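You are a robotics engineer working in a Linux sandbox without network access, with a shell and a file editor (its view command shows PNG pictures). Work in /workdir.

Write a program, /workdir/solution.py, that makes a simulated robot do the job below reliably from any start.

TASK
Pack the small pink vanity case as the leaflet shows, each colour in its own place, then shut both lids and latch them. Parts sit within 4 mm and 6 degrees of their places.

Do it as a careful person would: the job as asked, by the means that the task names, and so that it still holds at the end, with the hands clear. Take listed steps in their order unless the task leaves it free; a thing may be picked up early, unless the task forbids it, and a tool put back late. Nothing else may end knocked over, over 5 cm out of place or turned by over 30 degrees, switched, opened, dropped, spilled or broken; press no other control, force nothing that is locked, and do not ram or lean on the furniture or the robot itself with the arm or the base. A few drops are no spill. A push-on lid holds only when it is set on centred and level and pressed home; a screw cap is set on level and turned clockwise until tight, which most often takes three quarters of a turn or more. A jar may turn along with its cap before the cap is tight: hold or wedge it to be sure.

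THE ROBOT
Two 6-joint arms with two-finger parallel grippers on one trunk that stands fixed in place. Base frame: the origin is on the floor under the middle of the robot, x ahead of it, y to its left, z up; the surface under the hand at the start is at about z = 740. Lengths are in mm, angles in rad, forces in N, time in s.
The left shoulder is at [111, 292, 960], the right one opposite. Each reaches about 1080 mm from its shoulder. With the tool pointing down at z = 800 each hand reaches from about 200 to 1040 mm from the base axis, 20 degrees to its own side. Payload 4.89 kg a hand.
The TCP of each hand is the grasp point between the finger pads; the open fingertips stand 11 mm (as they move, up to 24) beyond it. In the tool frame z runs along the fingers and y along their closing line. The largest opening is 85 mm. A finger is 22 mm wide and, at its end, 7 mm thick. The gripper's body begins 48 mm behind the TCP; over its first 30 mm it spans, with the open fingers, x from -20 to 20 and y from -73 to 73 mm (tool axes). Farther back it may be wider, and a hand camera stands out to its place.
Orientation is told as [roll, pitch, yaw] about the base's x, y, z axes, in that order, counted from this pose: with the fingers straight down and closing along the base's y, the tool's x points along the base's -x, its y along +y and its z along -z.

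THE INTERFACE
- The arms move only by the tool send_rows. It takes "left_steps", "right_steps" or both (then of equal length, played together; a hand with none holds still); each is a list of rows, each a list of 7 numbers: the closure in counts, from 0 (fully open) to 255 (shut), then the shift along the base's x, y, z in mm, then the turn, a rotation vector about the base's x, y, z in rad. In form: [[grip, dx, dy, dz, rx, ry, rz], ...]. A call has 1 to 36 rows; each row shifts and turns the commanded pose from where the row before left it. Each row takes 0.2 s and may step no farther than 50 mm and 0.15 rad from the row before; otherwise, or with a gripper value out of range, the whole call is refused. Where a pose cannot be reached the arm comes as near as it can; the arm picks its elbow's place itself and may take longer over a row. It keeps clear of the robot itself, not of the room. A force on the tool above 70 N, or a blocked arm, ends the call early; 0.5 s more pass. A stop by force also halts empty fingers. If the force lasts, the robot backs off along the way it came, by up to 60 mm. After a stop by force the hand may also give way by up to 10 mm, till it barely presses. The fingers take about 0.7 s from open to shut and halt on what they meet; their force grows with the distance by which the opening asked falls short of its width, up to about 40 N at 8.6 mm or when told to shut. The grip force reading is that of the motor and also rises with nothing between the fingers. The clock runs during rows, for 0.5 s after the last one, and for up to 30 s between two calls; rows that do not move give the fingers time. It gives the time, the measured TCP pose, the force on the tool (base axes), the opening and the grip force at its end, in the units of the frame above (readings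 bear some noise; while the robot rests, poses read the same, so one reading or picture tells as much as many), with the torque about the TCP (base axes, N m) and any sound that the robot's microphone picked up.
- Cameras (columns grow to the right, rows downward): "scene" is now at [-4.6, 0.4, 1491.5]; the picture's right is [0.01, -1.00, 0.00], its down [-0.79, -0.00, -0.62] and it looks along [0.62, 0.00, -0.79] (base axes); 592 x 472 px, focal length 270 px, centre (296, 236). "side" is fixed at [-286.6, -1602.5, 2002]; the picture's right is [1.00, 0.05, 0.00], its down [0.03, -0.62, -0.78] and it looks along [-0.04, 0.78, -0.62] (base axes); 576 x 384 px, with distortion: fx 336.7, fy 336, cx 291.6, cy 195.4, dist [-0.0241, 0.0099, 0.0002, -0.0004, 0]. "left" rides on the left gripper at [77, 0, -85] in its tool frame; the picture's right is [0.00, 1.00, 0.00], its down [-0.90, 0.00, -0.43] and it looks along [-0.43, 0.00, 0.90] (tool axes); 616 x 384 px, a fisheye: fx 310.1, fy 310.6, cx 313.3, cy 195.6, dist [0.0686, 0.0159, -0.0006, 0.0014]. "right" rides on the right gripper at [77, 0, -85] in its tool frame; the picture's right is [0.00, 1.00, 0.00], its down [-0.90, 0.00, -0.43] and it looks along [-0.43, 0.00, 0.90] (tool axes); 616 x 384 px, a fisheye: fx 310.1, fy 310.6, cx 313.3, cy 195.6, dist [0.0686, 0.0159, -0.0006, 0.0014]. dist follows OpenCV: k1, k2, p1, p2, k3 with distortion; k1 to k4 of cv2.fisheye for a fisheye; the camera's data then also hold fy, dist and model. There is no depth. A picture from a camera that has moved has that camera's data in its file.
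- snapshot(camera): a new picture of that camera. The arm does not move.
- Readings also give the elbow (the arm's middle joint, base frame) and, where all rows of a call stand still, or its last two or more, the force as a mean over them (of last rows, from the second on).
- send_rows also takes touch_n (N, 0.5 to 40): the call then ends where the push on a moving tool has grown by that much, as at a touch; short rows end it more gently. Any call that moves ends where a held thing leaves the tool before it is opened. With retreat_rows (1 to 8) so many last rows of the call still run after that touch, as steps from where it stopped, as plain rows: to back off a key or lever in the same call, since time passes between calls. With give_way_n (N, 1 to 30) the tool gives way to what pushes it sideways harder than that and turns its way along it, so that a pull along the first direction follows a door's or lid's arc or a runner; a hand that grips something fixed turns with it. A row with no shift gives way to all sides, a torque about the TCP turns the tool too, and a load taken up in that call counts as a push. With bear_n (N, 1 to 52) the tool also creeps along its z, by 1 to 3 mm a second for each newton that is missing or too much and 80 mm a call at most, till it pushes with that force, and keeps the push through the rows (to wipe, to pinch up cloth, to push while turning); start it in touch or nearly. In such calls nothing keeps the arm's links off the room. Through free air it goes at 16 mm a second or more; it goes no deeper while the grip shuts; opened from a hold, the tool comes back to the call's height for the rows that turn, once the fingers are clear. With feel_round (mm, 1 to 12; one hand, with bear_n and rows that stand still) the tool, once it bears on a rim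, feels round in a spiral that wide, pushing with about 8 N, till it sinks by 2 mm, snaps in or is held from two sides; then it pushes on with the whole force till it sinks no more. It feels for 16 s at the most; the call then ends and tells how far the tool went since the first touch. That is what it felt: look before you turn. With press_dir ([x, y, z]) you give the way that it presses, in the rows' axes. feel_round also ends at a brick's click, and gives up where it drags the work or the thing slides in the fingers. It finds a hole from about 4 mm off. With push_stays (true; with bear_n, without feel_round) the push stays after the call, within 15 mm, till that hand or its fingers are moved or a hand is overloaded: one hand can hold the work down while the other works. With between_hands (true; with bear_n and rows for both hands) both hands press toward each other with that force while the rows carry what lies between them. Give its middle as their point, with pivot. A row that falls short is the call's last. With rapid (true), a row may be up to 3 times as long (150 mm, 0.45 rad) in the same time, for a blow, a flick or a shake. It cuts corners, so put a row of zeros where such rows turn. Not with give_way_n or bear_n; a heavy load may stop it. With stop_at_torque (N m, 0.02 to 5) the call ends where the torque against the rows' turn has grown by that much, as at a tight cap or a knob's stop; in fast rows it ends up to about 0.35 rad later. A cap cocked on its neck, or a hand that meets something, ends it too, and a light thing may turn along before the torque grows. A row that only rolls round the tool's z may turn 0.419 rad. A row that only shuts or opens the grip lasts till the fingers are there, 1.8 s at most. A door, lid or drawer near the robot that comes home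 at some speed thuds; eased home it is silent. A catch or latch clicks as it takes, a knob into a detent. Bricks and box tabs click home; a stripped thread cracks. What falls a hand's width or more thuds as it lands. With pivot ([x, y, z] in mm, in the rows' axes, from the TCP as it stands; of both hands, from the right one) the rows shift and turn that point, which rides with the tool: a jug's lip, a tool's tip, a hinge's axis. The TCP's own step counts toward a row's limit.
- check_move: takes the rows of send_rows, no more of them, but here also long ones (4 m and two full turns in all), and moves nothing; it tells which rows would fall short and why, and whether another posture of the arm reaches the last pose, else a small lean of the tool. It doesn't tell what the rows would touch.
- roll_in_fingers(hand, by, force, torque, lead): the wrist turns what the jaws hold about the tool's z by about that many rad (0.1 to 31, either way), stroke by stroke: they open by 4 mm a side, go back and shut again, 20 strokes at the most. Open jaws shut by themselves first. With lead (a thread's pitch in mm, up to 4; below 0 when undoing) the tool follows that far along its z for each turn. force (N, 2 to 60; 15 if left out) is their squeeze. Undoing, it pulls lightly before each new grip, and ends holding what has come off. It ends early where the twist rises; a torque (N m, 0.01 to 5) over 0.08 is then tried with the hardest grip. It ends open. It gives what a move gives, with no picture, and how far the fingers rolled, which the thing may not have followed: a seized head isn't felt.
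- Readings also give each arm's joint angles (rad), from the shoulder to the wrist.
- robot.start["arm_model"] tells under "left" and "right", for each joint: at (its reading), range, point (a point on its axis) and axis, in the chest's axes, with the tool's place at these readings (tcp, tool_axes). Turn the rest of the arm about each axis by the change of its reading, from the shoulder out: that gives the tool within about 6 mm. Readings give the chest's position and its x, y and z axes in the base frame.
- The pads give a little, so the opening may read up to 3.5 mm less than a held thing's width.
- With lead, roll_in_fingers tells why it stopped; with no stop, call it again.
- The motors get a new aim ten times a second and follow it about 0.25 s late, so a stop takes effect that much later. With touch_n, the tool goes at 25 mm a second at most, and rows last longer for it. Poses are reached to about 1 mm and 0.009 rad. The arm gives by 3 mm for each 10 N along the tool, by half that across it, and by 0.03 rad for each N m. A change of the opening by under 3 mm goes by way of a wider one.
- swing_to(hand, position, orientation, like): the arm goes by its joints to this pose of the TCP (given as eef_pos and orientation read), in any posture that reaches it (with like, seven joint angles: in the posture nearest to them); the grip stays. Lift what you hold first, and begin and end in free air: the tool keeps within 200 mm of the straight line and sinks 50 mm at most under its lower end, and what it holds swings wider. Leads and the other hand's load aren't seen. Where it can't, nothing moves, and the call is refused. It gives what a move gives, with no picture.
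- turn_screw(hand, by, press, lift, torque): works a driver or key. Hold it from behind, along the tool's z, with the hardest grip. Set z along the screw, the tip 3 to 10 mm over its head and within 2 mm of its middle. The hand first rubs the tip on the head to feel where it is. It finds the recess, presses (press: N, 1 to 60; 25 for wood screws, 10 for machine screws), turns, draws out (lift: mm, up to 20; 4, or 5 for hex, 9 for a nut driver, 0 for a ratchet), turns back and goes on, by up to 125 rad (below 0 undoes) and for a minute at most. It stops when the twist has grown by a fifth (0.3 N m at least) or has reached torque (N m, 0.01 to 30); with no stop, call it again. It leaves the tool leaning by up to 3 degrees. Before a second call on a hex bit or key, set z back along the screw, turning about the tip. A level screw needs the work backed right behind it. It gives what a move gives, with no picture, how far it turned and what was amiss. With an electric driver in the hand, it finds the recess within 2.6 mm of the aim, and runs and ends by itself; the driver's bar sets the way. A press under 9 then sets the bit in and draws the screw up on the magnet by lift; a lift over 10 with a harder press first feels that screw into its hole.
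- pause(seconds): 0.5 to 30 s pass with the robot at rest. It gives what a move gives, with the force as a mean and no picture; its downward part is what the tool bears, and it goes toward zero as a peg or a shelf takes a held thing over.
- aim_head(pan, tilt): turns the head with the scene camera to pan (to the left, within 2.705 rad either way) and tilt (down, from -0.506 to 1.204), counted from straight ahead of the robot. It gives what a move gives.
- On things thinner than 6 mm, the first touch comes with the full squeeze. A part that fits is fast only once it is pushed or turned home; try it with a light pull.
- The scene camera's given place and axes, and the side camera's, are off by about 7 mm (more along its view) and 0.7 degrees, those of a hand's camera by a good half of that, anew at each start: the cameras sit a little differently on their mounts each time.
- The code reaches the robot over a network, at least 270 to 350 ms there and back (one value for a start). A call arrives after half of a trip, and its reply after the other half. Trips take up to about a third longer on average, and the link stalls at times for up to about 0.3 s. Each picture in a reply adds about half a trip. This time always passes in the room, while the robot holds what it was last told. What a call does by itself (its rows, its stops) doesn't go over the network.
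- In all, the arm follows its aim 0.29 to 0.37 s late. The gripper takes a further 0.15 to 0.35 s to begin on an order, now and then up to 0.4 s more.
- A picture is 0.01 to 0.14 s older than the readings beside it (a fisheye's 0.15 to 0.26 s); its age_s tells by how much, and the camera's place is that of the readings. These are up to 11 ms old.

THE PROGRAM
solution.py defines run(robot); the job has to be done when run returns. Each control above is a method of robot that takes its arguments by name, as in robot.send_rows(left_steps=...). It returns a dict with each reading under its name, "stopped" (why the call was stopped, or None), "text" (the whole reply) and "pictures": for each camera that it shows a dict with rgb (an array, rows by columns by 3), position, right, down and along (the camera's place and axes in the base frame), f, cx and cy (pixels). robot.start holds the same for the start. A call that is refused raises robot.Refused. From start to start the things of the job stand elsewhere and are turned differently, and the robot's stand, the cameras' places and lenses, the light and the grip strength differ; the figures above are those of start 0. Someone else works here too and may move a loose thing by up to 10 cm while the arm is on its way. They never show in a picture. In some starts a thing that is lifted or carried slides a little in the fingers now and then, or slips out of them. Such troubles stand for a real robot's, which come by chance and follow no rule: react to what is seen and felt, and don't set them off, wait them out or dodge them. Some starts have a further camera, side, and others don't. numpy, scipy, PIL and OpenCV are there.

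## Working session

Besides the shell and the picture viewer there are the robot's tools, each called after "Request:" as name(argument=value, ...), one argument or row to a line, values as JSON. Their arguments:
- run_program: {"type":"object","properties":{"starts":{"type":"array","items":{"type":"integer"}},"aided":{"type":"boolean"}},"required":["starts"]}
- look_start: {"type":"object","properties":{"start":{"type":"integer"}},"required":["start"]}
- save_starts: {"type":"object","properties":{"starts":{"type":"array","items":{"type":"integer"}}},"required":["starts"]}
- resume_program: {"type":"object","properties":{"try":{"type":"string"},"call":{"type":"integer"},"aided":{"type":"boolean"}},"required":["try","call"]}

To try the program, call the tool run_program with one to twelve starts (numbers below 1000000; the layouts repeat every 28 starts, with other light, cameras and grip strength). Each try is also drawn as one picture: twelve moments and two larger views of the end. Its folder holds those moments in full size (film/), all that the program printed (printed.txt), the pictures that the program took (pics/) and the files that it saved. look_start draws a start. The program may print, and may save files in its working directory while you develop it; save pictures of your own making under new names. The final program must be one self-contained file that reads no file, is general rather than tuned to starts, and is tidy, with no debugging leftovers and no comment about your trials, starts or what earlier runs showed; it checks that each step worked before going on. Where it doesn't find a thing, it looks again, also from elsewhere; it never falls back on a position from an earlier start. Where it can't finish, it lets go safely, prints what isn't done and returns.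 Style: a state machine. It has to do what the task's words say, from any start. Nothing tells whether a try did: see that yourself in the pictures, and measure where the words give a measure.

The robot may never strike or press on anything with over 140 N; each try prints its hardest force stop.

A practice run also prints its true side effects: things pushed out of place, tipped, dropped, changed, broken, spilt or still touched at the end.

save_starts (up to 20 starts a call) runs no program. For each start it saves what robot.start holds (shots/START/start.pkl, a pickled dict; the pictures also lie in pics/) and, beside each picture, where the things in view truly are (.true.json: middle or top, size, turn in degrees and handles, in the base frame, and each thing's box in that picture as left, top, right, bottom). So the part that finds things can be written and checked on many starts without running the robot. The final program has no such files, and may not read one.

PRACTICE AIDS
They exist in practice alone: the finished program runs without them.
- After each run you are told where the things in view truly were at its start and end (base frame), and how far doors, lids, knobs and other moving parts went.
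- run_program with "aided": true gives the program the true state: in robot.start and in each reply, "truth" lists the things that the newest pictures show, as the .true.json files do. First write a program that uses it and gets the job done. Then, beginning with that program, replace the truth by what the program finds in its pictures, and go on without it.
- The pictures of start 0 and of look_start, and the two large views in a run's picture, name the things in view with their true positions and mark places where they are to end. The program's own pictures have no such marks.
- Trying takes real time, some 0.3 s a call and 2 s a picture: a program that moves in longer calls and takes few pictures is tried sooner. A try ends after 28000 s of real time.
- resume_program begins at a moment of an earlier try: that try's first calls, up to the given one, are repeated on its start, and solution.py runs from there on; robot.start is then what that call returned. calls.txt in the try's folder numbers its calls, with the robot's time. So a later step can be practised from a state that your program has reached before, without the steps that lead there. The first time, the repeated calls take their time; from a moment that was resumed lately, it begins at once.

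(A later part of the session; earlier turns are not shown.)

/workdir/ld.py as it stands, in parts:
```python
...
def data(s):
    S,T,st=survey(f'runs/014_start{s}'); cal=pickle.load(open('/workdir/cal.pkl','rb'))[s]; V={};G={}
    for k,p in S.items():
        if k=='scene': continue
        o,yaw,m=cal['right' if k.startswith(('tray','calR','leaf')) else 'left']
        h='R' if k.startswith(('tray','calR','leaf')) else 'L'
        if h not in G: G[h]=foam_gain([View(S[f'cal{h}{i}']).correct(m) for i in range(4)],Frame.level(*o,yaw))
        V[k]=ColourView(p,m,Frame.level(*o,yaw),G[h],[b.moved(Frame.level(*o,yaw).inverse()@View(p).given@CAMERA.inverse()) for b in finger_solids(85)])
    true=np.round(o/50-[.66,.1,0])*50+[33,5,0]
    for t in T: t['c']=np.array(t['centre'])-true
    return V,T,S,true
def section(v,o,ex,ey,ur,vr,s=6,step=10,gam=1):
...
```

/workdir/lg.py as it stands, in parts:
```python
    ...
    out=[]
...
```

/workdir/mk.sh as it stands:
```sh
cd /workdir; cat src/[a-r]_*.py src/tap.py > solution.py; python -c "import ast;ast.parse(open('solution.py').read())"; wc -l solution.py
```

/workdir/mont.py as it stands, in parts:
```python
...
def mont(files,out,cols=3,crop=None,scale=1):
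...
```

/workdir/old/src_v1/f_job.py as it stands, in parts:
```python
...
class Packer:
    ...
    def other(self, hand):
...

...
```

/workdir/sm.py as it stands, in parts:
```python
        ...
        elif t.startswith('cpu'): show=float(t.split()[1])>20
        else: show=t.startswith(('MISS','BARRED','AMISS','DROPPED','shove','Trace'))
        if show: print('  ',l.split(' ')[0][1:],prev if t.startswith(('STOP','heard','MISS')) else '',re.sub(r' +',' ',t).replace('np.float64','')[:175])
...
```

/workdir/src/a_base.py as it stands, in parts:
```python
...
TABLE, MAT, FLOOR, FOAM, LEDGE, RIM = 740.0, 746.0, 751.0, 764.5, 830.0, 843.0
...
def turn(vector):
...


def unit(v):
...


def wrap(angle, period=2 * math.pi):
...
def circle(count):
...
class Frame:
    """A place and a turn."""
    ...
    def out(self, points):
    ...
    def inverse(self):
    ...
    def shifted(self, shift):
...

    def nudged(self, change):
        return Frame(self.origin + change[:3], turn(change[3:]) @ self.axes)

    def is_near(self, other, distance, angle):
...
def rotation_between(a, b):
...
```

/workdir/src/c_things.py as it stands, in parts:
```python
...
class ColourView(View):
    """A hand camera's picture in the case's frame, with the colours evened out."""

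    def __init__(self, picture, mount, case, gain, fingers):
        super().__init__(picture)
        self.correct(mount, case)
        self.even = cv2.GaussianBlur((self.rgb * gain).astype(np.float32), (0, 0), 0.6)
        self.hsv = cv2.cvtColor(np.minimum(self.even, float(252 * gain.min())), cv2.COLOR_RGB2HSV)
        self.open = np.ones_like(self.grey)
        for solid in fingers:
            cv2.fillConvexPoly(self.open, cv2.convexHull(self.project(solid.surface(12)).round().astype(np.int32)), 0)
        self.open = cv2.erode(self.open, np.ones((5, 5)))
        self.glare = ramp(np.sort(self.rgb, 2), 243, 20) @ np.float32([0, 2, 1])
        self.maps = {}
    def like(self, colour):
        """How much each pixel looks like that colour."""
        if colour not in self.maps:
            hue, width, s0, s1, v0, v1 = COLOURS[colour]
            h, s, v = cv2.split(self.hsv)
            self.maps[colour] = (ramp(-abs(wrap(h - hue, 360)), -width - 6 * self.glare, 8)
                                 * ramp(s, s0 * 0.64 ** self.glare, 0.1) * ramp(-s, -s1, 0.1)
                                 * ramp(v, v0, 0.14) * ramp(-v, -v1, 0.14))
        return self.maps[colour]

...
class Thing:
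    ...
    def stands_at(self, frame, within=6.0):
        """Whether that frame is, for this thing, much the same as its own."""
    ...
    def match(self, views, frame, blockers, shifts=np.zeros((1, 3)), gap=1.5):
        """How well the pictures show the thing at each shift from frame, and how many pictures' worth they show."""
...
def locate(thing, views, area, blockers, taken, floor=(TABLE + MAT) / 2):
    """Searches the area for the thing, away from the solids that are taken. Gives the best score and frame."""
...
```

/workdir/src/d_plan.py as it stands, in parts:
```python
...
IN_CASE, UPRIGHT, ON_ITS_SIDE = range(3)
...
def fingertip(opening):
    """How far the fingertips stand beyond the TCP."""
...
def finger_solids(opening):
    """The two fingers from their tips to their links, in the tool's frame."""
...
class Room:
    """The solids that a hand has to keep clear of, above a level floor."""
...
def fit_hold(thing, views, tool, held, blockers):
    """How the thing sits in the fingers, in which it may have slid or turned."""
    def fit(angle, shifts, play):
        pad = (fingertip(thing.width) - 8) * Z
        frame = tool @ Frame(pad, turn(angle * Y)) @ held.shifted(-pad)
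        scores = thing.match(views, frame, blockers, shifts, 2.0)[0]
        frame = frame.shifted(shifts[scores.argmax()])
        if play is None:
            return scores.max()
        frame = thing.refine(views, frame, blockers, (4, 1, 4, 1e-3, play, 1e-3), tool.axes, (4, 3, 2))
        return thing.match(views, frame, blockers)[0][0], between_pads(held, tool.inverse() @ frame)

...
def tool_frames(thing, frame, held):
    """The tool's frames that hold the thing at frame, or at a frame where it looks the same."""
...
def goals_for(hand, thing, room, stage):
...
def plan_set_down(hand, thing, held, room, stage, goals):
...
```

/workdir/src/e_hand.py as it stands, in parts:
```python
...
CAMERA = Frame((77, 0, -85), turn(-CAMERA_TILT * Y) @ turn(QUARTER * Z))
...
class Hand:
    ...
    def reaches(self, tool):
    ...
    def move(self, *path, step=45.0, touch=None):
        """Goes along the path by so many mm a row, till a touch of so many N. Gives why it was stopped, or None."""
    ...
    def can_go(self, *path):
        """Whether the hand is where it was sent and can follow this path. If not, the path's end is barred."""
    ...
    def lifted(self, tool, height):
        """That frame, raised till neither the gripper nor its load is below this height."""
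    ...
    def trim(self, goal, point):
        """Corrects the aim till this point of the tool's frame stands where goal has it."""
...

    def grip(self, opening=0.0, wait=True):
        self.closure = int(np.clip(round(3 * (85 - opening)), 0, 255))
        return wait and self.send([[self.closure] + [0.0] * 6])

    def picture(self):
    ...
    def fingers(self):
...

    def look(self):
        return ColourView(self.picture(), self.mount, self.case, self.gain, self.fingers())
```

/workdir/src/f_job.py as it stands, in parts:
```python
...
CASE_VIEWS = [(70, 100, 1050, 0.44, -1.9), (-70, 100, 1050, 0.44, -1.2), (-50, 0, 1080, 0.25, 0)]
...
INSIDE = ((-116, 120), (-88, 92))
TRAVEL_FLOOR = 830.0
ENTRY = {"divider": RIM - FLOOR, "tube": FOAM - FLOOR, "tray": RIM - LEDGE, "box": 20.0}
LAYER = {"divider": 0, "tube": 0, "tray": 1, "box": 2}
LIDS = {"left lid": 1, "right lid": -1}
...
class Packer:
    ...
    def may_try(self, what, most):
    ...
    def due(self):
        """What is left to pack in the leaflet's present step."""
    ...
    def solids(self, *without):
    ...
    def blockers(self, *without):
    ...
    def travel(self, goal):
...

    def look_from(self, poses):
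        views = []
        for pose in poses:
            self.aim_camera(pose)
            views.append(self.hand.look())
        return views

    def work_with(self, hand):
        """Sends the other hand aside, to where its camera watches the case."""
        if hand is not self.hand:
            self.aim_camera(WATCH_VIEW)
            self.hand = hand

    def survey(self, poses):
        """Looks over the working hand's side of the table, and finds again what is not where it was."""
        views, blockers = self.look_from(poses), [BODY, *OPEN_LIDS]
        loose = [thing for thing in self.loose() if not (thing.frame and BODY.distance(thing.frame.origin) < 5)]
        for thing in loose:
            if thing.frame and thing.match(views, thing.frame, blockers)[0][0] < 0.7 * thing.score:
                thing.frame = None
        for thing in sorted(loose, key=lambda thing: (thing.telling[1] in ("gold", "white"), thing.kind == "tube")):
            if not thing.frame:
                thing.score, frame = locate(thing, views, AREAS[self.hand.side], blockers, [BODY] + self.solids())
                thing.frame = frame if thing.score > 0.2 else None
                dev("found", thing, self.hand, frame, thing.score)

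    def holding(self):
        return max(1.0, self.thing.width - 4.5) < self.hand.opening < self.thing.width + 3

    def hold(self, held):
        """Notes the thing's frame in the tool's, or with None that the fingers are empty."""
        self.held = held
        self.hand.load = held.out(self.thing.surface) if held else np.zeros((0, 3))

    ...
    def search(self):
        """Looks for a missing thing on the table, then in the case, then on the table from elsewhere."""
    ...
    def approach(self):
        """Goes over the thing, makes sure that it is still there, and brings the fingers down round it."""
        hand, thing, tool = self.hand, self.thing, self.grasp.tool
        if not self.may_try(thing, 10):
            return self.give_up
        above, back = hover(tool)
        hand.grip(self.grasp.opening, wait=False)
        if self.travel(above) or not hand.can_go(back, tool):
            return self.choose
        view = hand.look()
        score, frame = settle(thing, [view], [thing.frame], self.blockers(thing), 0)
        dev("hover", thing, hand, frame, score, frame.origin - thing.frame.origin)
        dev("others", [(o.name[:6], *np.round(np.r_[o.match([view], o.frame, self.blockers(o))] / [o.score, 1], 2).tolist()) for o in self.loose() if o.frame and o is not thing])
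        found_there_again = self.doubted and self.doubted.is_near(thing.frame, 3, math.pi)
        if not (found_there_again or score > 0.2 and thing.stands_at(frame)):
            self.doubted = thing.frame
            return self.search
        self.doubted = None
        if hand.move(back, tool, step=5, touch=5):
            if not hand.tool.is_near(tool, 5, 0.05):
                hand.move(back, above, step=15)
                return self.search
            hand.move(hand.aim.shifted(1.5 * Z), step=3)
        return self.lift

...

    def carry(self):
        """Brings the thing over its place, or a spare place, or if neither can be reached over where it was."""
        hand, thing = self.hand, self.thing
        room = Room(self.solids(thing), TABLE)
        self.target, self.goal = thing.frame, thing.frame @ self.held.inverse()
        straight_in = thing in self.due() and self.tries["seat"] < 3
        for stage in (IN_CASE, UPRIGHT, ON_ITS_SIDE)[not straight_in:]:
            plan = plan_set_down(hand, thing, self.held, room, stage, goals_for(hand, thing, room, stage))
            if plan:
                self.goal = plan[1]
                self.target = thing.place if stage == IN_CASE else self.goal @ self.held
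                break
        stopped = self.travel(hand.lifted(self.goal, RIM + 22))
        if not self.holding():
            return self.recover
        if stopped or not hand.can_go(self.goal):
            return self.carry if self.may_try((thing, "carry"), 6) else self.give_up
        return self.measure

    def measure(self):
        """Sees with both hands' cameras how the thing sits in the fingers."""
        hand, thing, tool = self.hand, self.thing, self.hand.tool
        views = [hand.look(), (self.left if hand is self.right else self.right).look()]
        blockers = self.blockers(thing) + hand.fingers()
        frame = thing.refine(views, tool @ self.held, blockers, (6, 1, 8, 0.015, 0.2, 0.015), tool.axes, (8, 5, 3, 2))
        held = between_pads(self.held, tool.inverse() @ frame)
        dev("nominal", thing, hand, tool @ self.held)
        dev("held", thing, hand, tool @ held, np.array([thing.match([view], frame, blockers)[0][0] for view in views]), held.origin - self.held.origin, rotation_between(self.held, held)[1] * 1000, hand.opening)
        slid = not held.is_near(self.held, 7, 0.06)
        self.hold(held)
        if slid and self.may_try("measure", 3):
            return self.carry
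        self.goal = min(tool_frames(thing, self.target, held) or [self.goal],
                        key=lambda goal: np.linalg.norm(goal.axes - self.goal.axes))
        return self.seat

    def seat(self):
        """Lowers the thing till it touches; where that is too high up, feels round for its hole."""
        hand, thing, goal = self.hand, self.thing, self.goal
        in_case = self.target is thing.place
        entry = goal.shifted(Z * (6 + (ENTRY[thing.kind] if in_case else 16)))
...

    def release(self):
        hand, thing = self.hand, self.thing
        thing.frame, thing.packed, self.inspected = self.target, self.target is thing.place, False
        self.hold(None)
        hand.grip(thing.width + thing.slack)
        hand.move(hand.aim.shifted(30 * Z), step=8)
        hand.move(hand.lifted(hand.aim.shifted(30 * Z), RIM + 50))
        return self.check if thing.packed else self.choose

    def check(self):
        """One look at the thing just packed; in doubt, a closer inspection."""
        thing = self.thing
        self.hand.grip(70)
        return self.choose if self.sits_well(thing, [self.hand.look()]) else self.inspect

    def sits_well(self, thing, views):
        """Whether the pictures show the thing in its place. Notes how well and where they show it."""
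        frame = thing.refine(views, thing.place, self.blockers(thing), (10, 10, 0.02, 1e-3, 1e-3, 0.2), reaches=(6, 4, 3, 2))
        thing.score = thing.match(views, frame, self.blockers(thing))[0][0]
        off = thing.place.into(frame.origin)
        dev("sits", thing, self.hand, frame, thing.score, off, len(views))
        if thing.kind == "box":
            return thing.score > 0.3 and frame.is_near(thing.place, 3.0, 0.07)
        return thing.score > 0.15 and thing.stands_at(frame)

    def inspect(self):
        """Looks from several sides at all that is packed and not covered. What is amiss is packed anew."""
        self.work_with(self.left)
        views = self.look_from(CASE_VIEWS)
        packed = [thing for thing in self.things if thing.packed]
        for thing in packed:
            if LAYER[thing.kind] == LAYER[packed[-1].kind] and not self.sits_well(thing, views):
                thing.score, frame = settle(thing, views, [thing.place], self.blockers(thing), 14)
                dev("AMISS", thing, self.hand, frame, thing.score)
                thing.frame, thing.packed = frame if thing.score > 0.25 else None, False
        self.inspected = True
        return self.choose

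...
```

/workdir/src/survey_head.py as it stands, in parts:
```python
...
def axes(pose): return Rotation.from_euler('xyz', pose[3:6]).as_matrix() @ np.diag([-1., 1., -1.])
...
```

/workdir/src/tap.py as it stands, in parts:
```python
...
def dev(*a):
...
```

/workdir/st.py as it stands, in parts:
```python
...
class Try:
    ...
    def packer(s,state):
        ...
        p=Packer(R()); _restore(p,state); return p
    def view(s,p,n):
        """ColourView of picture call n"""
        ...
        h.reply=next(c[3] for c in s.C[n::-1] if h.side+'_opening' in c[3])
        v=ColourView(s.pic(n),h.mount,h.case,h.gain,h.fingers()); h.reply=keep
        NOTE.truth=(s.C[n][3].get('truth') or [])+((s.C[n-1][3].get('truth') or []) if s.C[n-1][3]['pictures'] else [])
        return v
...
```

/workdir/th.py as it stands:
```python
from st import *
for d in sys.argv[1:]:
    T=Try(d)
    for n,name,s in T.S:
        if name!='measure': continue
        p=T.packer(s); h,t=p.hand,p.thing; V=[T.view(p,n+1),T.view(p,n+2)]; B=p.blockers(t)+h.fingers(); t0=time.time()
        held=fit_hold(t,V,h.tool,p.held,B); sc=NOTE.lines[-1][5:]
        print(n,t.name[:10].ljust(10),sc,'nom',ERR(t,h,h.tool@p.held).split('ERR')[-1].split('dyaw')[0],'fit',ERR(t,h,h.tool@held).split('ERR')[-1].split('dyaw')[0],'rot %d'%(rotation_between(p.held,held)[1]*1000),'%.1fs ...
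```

View /workdir/v/a.png

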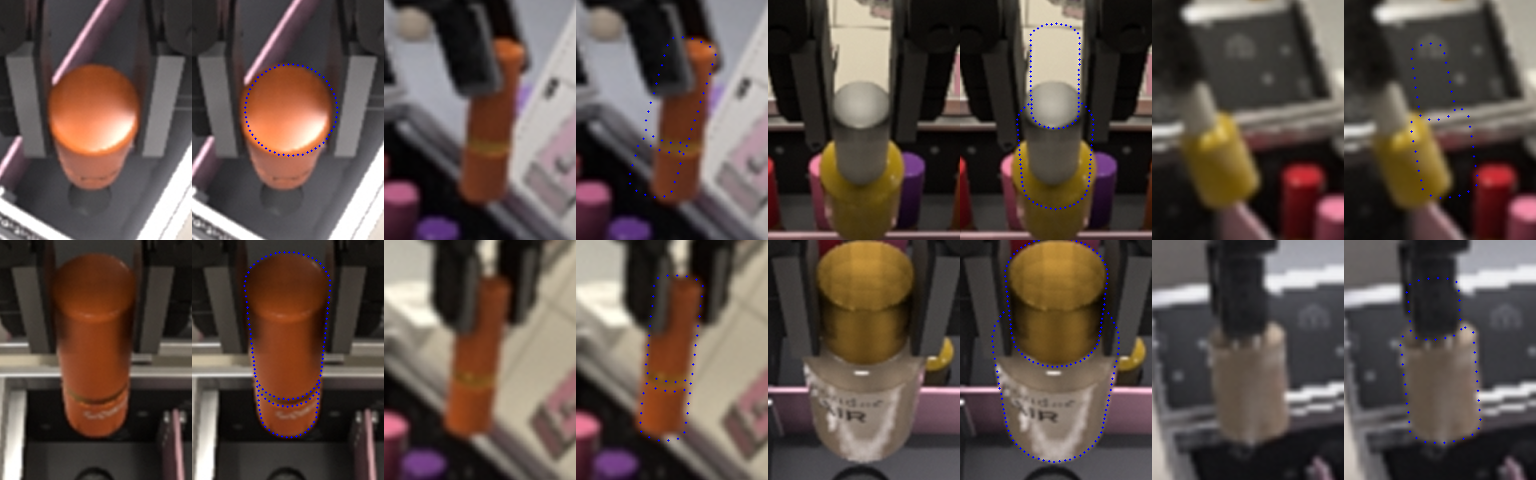

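```bash
cd /workdir && python - <<'E'
def sub(path, a, b):
    s=open(path).read(); assert s.count(a)==1,(path,a,s.count(a)); open(path,'w').write(s.replace(a,b))
c='/workdir/src/c_things.py'
sub(c,'''    """A hand camera's picture in the case's frame, with the colours evened out."""

    def __init__(self, picture, mount, case, gain, fingers):
        super().__init__(picture)
''','''    """A hand camera's picture in the case's frame, with the colours evened out. lenient: for shade and sheen."""

    def __init__(self, picture, mount, case, gain, fingers, lenient):
        super().__init__(picture)
        self.lenient = lenient
''')
sub(c,'''            h, s, v = cv2.split(self.hsv)
''','''            if self.lenient:
                width, s0, s1, v0, v1 = width + 3, 0.6 * s0, s1 + 0.1, 0.45 * v0, 1.7 * v1
            h, s, v = cv2.split(self.hsv)
''')
sub('/workdir/src/e_hand.py','''    def look(self):
        return ColourView(self.picture(), self.mount, self.case, self.gain, self.fingers())''','''    def look(self, lenient=True):
        return ColourView(self.picture(), self.mount, self.case, self.gain, self.fingers(), lenient)''')
sub('/workdir/st.py','def view(s,p,n):','def view(s,p,n,lenient=True):')
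sub('/workdir/st.py','h.gain,h.fingers());','h.gain,h.fingers(),lenient);')
sub('/workdir/ld.py','for b in finger_solids(85)])','for b in finger_solids(85)],False)')
d='/workdir/src/d_plan.py'
sub(d,'''    def fit(angle, shifts, play):
        pad = (fingertip(thing.width) - 8) * Z
        frame = tool @ Frame(pad, turn(angle * Y)) @ held.shifted(-pad)
        scores = thing.match(views, frame, blockers, shifts, 2.0)[0]
''','''    def agreement(frame, shifts, gap):
        return np.mean([np.sqrt(thing.match([view], frame, blockers, shifts, gap)[0]) for view in views], 0) ** 2

    def fit(angle, shifts, play):
        pad = (fingertip(thing.width) - 8) * Z
        frame = tool @ Frame(pad, turn(angle * Y)) @ held.shifted(-pad)
        scores = agreement(frame, shifts, 2.0)
''')
sub(d,'''        return thing.match(views, frame, blockers)[0][0], between_pads''','''        return agreement(frame, np.zeros((1, 3)), 1.5)[0], between_pads''')
E
export OMP_NUM_THREADS=1 OPENBLAS_NUM_THREADS=1; (timeout 500 python th.py runs/017_start41 > o1.txt & timeout 500 python th.py runs/017_start44 > o2.txt; wait); cat o1.txt o2.txt| tr -s ' ' | sed 's/tilt //g; s/nom .*fit/fit/' | grep -v -E 'box|tray|^(1|2)[0-9]+ back'
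```

```text
50 front divi [0.64 0.64 0.64] -1.66 fit [-0. -1.6 -0.6] 0.1/0 rot 0 
69 back divid [0.64 0.65 0.65] 37.78 fit [ 0.4 -1.6 0.6] 0.5/1 rot 0 
89 back divid [0.35 0.41 0.66] -580.73 fit [ 0. -6.1 -3.7] 32.7/32 rot -580 
282 purple lip [0.55 0.55 0.57] -31.48 fit [ 0.1 -0.5 0.3] 0.0/0 rot 0 
301 red lip co [0.52 0.52 0.53] -33.65 fit [ 1.1 -0.3 0.4] 0.1/0 rot 0 
320 pink lip c [0.56 0.56 0.56] -18.22 fit [ 0.2 -1. 1.4] 0.1/1 rot 0 
338 yellow nai [0.13 0.14 0.22] -336.65 fit [ -0.3 -0. 130.9] 18.8/0 rot -336 
362 orange lip [0.6 0.6 0.58] -39.87 fit [ 2.5 -0.3 0.3] 0.2/2 rot 0 
379 orange lip [0.61 0.61 0.58] -15.32 fit [0.1 0.8 0.9] 0.2/0 rot 0 
397 yellow nai [0.39 0.72 0.73] -10.43 fit [-0.9 -0.6 1.9] 0.1/0 rot 0 
401 yellow nai [0.36 0.4 0.64] -256.95 fit [-1.1 0.3 1.7] 14.8/15 rot -256 
405 yellow nai [0.4 0.38 0.45] 111.87 fit [ 2.6 -0.4 10. ] 0.2/21 rot 0 
424 yellow nai [0.38 0.39 0.4 ] 39.70 fit [ 4.5 -0.4 8.7] 0.3/22 rot 0 
444 yellow nai [0.35 0.39 0.39] -182.39 fit [12. -0. 10.4] 0.6/19 rot 0 
448 yellow nai [0.4 0.39 0.44] -184.33 fit [ 6.6 -0.9 12.2] 0.6/32 rot 0 
480 teal nail [0.6 0.6 0.61] -12.91 fit [ 1. -1.6 2. ] 0.1/0 rot 0 
497 blue nail [0.52 0.52 0.52] 0.79 fit [0.8 0.6 1.3] 0.3/0 rot 0 
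517 yellow nai [0.67 0.66 0.67] 14.03 fit [2.3 0.2 1.5] 0.4/3 rot 0 
534 yellow nai [0.57 0.57 0.59] -51.89 fit [-1.1 -0. -0.2] 0.2/0 rot 0 
572 cream skin [0.55 0.55 0.56] 14.90 fit [ 0.9 0.3 -0.1] 0.3/1 rot 0 
590 brown skin [0.53 0.53 0.54] -19.97 fit [ 0.8 0.8 -0.2] 0.3/0 rot 0 
50 front divi [0.64 0.64 0.64] 2.77 fit [ 0.3 -0.3 -1.2] 0.2/0 rot 0 
69 back divid [0.65 0.65 0.66] 25.13 fit [ 0.3 -0.4 -0.4] 0.8/0 rot 0 
87 purple lip [0.57 0.57 0.57] -20.20 fit [ 0.4 0.1 -0.2] 0.3/1 rot 0 
104 pink lip c [0.59 0.59 0.6 ] -15.74 fit [ 0.3 -0.5 0.1] 0.2/0 rot 0 
123 red lip co [0.56 0.56 0.56] -0.20 fit [ 0.6 0.3 -0.6] 0.0/0 rot 0 
141 orange lip [0.57 0.57 0.57] 1.65 fit [ 1.5 -1.2 1.1] 0.3/0 rot 0 
160 yellow nai [0.58 0.58 0.58] -7.29 fit [-0.6 -0.5 0.9] 0.1/1 rot 0 
179 teal nail [0.58 0.58 0.58] -28.84 fit [ 1.7 -0.4 0.7] 0.4/1 rot 0 
198 blue nail [0.57 0.57 0.63] -291.86 fit [ 0.2 -1.1 1.6] 0.2/1 rot 0 
215 cream skin [0.55 0.55 0.56] 23.58 fit [0.1 0.6 1.1] 0.1/0 rot 0 
234 brown skin [0.55 0.55 0.55] -35.86 fit [-0.3 -0.3 0.2] 0.3/0 rot 0 
```

```bash
cd /workdir && export OMP_NUM_THREADS=1 OPENBLAS_NUM_THREADS=1 && cat > tmp.py <<'E'
from ld import *
V,T,S,true=data(31)
ims=[section(V[k],np.array([0,y,0.]),X,Z,(75,5),(855,755),5,10,.6) for k,y in (('calL0',-87),('calL1',-87),('calR0',87),('calR1',87))]
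print([V[k].camera.origin for k in('calL0','calL1','calR0','calR1')])
mont(ims,'v/a.png',4)
E
python tmp.py
```

```text
[array([  -0.03,  109.13, 1040.44]), array([ -50.89,    0.15, 1069.68]), array([   4.86, -105.27, 1044.1 ]), array([ -47.75,   -3.59, 1072.87])]
```

View /workdir/v/a.png

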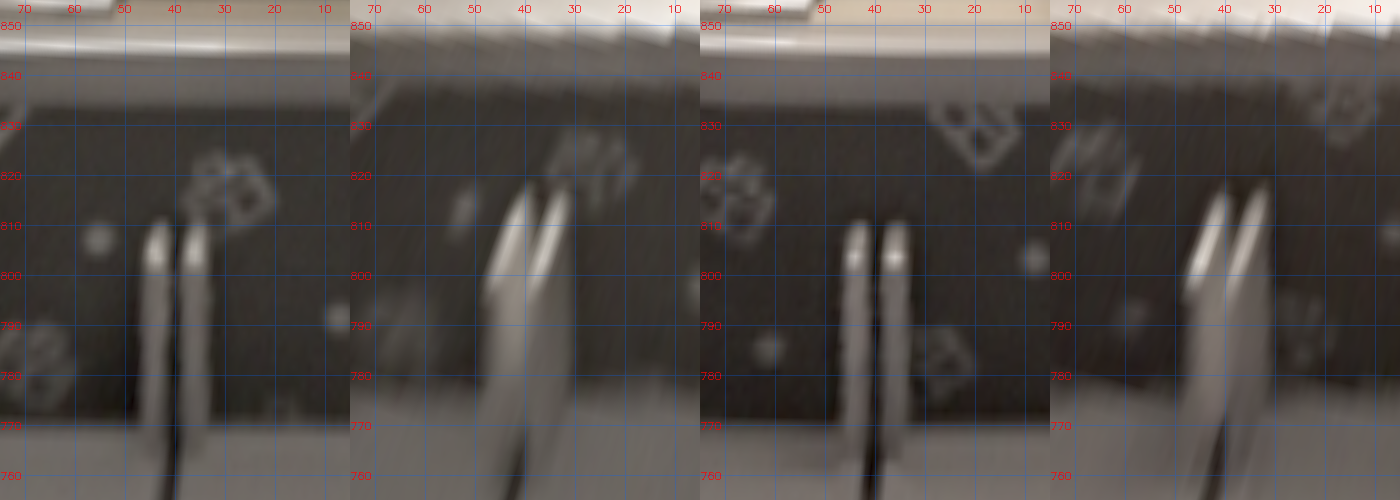

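```bash
cd /workdir && cat > tk.py <<'E'
from st import *
import re
for d in sys.argv[1:]:
    T=Try(d); pos=collections.defaultdict(list); neg=collections.defaultdict(list); wrong=collections.defaultdict(list)
    for i,(n,name,s) in enumerate(T.S[:-1]):
        if name not in('check','inspect'): continue
        p=T.packer(s); pics=[k for k in range(n+1,T.S[i+1][0]+1) if T.C[k][1]=='snapshot']; V=[T.view(p,k) for k in pics]
        if name=='inspect': p.hand=p.left
        packed=[t for t in p.things if t.packed]
        for t in ([p.thing] if name=='check' else [t for t in packed if LAYER[t.kind]==LAYER[packed[-1].kind]]):
            ok=p.sits_well(t,V); l=NOTE.lines[-1]; e=re.search(r'ERR \[([^\]]*)',l); e=np.array(e[1].split(),float) if e else np.zeros(3)
            pos[name+' '+t.step].append('%.2f%s%s'%(t.score,'' if ok else '!','(%.1f)'%np.hypot(*e[:2]) if np.hypot(*e[:2])>1.5 else ''))
            if name=='inspect' and t.kind!='divider':
                best=(0,'')
                for o in p.things:
                    if o.step==t.step and o is not t:
                        keep=o.place,o.frame,t.frame; o.place=o.frame=t.place; t.frame=None; p.sits_well(o,V); o.place,o.frame,t.frame=keep; best=max(best,(o.score,o.name[:3]))
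                wrong[t.step].append('%s:%s%.2f'%(t.name[:3],best[1],best[0]))
        if name=='check':
            for t in [t for t in p.things if not t.packed and LAYER[t.kind]==LAYER[p.thing.kind] and (t.step==p.thing.step)][:1]:
                t.frame=t.place; p.sits_well(t,V); neg[t.step].append('%.2f'%t.score)
    print(d)
    for k in pos: print('  ',k,*pos[k])
    print('   absent',*[k+' '+' '.join(neg[k]) for k in neg]); print('   wrong',*[' '.join(wrong[k]) for k in wrong])
E
export OMP_NUM_THREADS=1 OPENBLAS_NUM_THREADS=1; (timeout 500 python tk.py runs/017_start41 > o1.txt 2>&1 & timeout 500 python tk.py runs/017_start44 > o2.txt 2>&1; wait); cat o1.txt o2.txt
```

```text
runs/017_start41
   check divider 0.69 0.80
   check colour 0.55 0.55 0.45 0.53
   check lacquer 0.72 0.74 0.70(1.6)
   check tint 0.61 0.47
   inspect divider 0.79 0.86
   inspect colour 0.69 0.62(1.5) 0.63 0.65
   inspect lacquer 0.85 0.82 0.87
   inspect tint 0.75 0.64
   check tray 0.78
   check box 0.79 0.80 0.80 0.79
   inspect box 0.75 0.88 0.83 0.82
   absent divider 0.02 colour 0.00 0.00 0.00 lacquer 0.20 0.19 tint 0.00 box 0.00 0.00 0.00
   wrong red:pin0.18 pin:red0.05 pur:red0.00 ora:pur0.03 tea:yel0.57 yel:tea0.51 blu:yel0.59 cre:bro0.75 bro:cre0.37 gre:whi0.20 lem:whi0.07 lil:whi0.32 whi:lil0.00
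runs/017_start44
   check divider 0.69 0.68
   check colour 0.55 0.58 0.56 0.67
   check lacquer 0.72 0.73 0.71
   check tint 0.61 0.46
   inspect divider 0.84 0.84
   inspect colour 0.67 0.59 0.64 0.64
   inspect lacquer 0.86 0.79 0.88
   inspect tint 0.78 0.63
   check tray 0.78
   check box 0.77 0.80 0.80 0.78
   inspect box 0.76 0.87 0.83 0.82
   absent divider 0.01 colour 0.00 0.00 0.00 lacquer 0.17 0.15 tint 0.00 box 0.00 0.00 0.00
   wrong red:pin0.18 pin:red0.04 pur:red0.00 ora:pur0.02 tea:yel0.58 yel:tea0.48 blu:yel0.60 cre:bro0.77 bro:cre0.38 gre:whi0.19 lem:whi0.07 lil:whi0.42 whi:lem0.02
```

```bash
cd /workdir && python - <<'E'
def sub(path, a, b):
    s=open(path).read(); assert s.count(a)==1,(path,a,s.count(a)); open(path,'w').write(s.replace(a,b))
def cut(path,a,b,new):
    s=open(path).read(); i=s.index(a); j=s.index(b,i); open(path,'w').write(s[:i]+new+s[j:])
f='/workdir/src/f_job.py'
sub('/workdir/src/a_base.py','''    def nudged(self''','''    def spun(self, point, angle):
        """Turned about the upright line through that point."""
        return Frame(point, turn(angle * Z)) @ self.shifted(-point)

    def nudged(self''')
sub('/workdir/src/e_hand.py','''    def grip(self, opening''','''    def ease_off(self):
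        """Steps aside from whatever pushes the tool sideways."""
        for _ in range(3):
            push = self.reply[self.side + "_ft_force"] @ self.case.axes * (1, 1, 0)
            if np.linalg.norm(push) < 2.5 or self.move(self.aim.shifted(0.15 * push + 0.3 * unit(push)), step=0.6):
                break
            dev("eased", push)

    def holds(self, width):
        """Whether the fingers squeeze something of that width."""
        if self.reply[self.side + "_finger_force"] < 10:
            self.grip()
        return max(1.0, width - 4.5) < self.opening < width + 3

    def grip(self, opening''')
cut(f,'    def holding(self)','    def hold(self','''    def holding(self):
        return self.hand.holds(self.thing.width)

''')
sub(f,'''ENTRY = {"divider": RIM - FLOOR, "tube": FOAM - FLOOR, "tray": RIM - LEDGE, "box": 20.0}''',
'''ENTRY = {"divider": 70.0, "tube": 20.0, "tray": 20.0, "box": 26.0}
OFFSETS = np.r_[np.zeros((2, 3)), 1.3 * circle(6), 2.8 * circle(8)]''')
sub(f,'''    def look_from(self, poses):''','''    def look_from(self, poses, lenient):''')
sub(f,'views.append(self.hand.look())','views.append(self.hand.look(lenient))')
sub(f,'views, blockers = self.look_from(poses), ','views, blockers = self.look_from(poses, lenient=False), ')
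sub(f,'views = self.look_from(CASE_VIEWS)','views = self.look_from(CASE_VIEWS, lenient=True)')
sub(f,'''    def work_with(self, hand):''','''    def watcher(self):
        return self.left if self.hand is self.right else self.right

    def work_with(self, hand):''')
sub(f,'''        if not thing.frame:
            floor = LEDGE + 2 if thing.kind == "box" else FOAM
            taken = [solid for other in self.things if other.frame and other.kind != "tray" for solid in other.solids()]
            thing.score, frame = locate(thing, self.look_from(CASE_VIEWS), INSIDE, self.blockers(), taken, floor)
            thing.frame = frame if thing.score > 0.3 else None
            dev("found inside", thing, self.hand, frame, thing.score)
''','''        if thing.score < 0.4:
            floor = LEDGE + 2 if thing.kind == "box" else FOAM
            taken = [solid for other in self.things if other.packed and other.kind != "tray" for solid in other.solids()]
            score, frame = locate(thing, self.look_from(CASE_VIEWS, True), INSIDE, self.blockers(thing), taken, floor)
            dev("found inside", thing, self.hand, frame, score)
            if score > 0.45:
                thing.score, thing.frame = score, frame
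''')
sub(f,'score > 0.2 and thing.stands_at(frame)','score > 0.3 and thing.stands_at(frame)')
cut(f,'    def carry(self)','    def release(self','''    def carry(self):
        """Brings the thing over its place, or a spare place, or if neither can be reached over where it was."""
        hand, thing = self.hand, self.thing
        room = Room(self.solids(thing), TABLE)
        self.target, self.goal = thing.frame, thing.frame @ self.held.inverse()
        straight_in = thing in self.due() and self.tries["seat"] < (len(OFFSETS) if thing.kind == "tube" else 8)
        for stage in (IN_CASE, UPRIGHT, ON_ITS_SIDE)[not straight_in:]:
            plan = plan_set_down(hand, thing, self.held, room, stage, goals_for(hand, thing, room, stage))
            if plan:
                self.goal = plan[1]
                self.target = thing.place if stage == IN_CASE else self.goal @ self.held
                break
        stopped = self.travel(self.on_show(hand.lifted(self.goal, RIM + 22)))
        if not self.holding():
            return self.recover
        if stopped or not hand.can_go(self.goal):
            return self.carry if self.may_try((thing, "carry"), 6) else self.give_up
        return self.measure

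    def on_show(self, tool):
        """That frame, turned so that the watching camera doesn't see the pads edge-on."""
        middle = (tool @ self.held).origin
        x, y, _ = self.watcher().tool.out(CAMERA.origin) - middle
        off = wrap(math.atan2(y, x) - math.atan2(tool.axes[1, 1], tool.axes[0, 1]), math.pi)
        turned = tool.spun(middle, off - np.clip(off, -0.7, 0.7))
        return turned if self.target is self.thing.place and self.thing.kind != "tray" and self.hand.reaches(turned) else tool

    def measure(self):
        """Sees with both hands' cameras how the thing sits in the fingers."""
        hand, thing, tool = self.hand, self.thing, self.hand.tool
        views = [hand.look(), self.watcher().look()]
        held = fit_hold(thing, views, tool, self.held, self.blockers(thing) + hand.fingers())
        dev("nominal", thing, hand, tool @ self.held)
        dev("held", thing, hand, tool @ held, held.origin - self.held.origin, rotation_between(self.held, held)[1] * 1000, hand.opening)
        slid = not held.is_near(self.held, 6, 0.03)
        self.hold(held)
        if slid and self.may_try("measure", 4):
            return self.carry
        self.goal = min(tool_frames(thing, self.target, held) or [self.goal],
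                        key=lambda goal: np.linalg.norm(goal.axes - self.goal.axes))
        return self.seat

    def seat(self):
        """Lowers the thing till it touches. Where that is too high up, the next try is a little to one side."""
        hand, thing, count = self.hand, self.thing, self.tries["seat"]
        in_case = self.target is thing.place
        goal = self.goal.shifted(OFFSETS[count % len(OFFSETS)])
        entry = goal.shifted(Z * (ENTRY[thing.kind] if in_case else 24))
        path = [goal.shifted(Z * (hand.aim.origin - goal.origin)[2]), entry]
        if in_case and thing.kind == "divider":
            # It goes askew through the case's rim, which is hardly wider than it is long.
            path = [tool.spun(self.target.origin, ASKEW) for tool in path]
        foot = self.held.out(-thing.half[2] * Z)
        stopped = hand.move(*path, step=15) or path[-1] is not entry and hand.move(entry, step=4)
        if not stopped:
            hand.trim(entry, foot)
            hand.ease_off()
            hand.move(hand.aim.shifted(goal.origin - entry.origin - 6 * Z), step=2.5,
                      touch=4 if thing.kind in ("divider", "tray") and count < 3 else 6)
        dev("seat", OFFSETS[count % len(OFFSETS)], hand.tool.out(foot) - goal.out(foot))
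        if not self.holding():
            return self.recover
        if (hand.tool.out(foot) - goal.out(foot))[2] < (7 if in_case else 14):
            return self.release
        hand.move(hand.aim.shifted(Z * max(5, (entry.origin - hand.aim.origin)[2])), step=10)
        if not self.may_try("seat", len(OFFSETS) + 3):
            return self.give_up
        return self.seat if in_case and thing.kind == "tube" and count % 7 and count + 1 < len(OFFSETS) else self.carry

''')
sub(f,'LAYER = {','ASKEW = 0.3\nLAYER = {')
sub(f,'''        self.hand.grip(70)
        return self.choose''','''        self.hand.grip(70)
        return self.choose''')
sub(f,'''        if thing.kind == "box":
            return thing.score > 0.3 and frame.is_near(thing.place, 3.0, 0.07)
        return thing.score > 0.15 and thing.stands_at(frame)''','''        return thing.score > 0.3 and (frame.is_near(thing.place, 3.0, 0.07) if thing.kind == "box" else thing.stands_at(frame))''')
sub(f,'frame if thing.score > 0.25 else None, False','frame if thing.score > 0.4 else None, False')
sub('/workdir/sm.py',"show=t.startswith(('MISS',","show=t.startswith(('eased','MISS',")
E
sh mk.sh; python - <<'E'
import math
# sign of the facing turn for the divider held by the right hand
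off=(math.atan2(400,-190)-0+math.pi/2)%math.pi-math.pi/2; print(off)
E
```

```text
1559 solution.py
-1.1273479903751582
```

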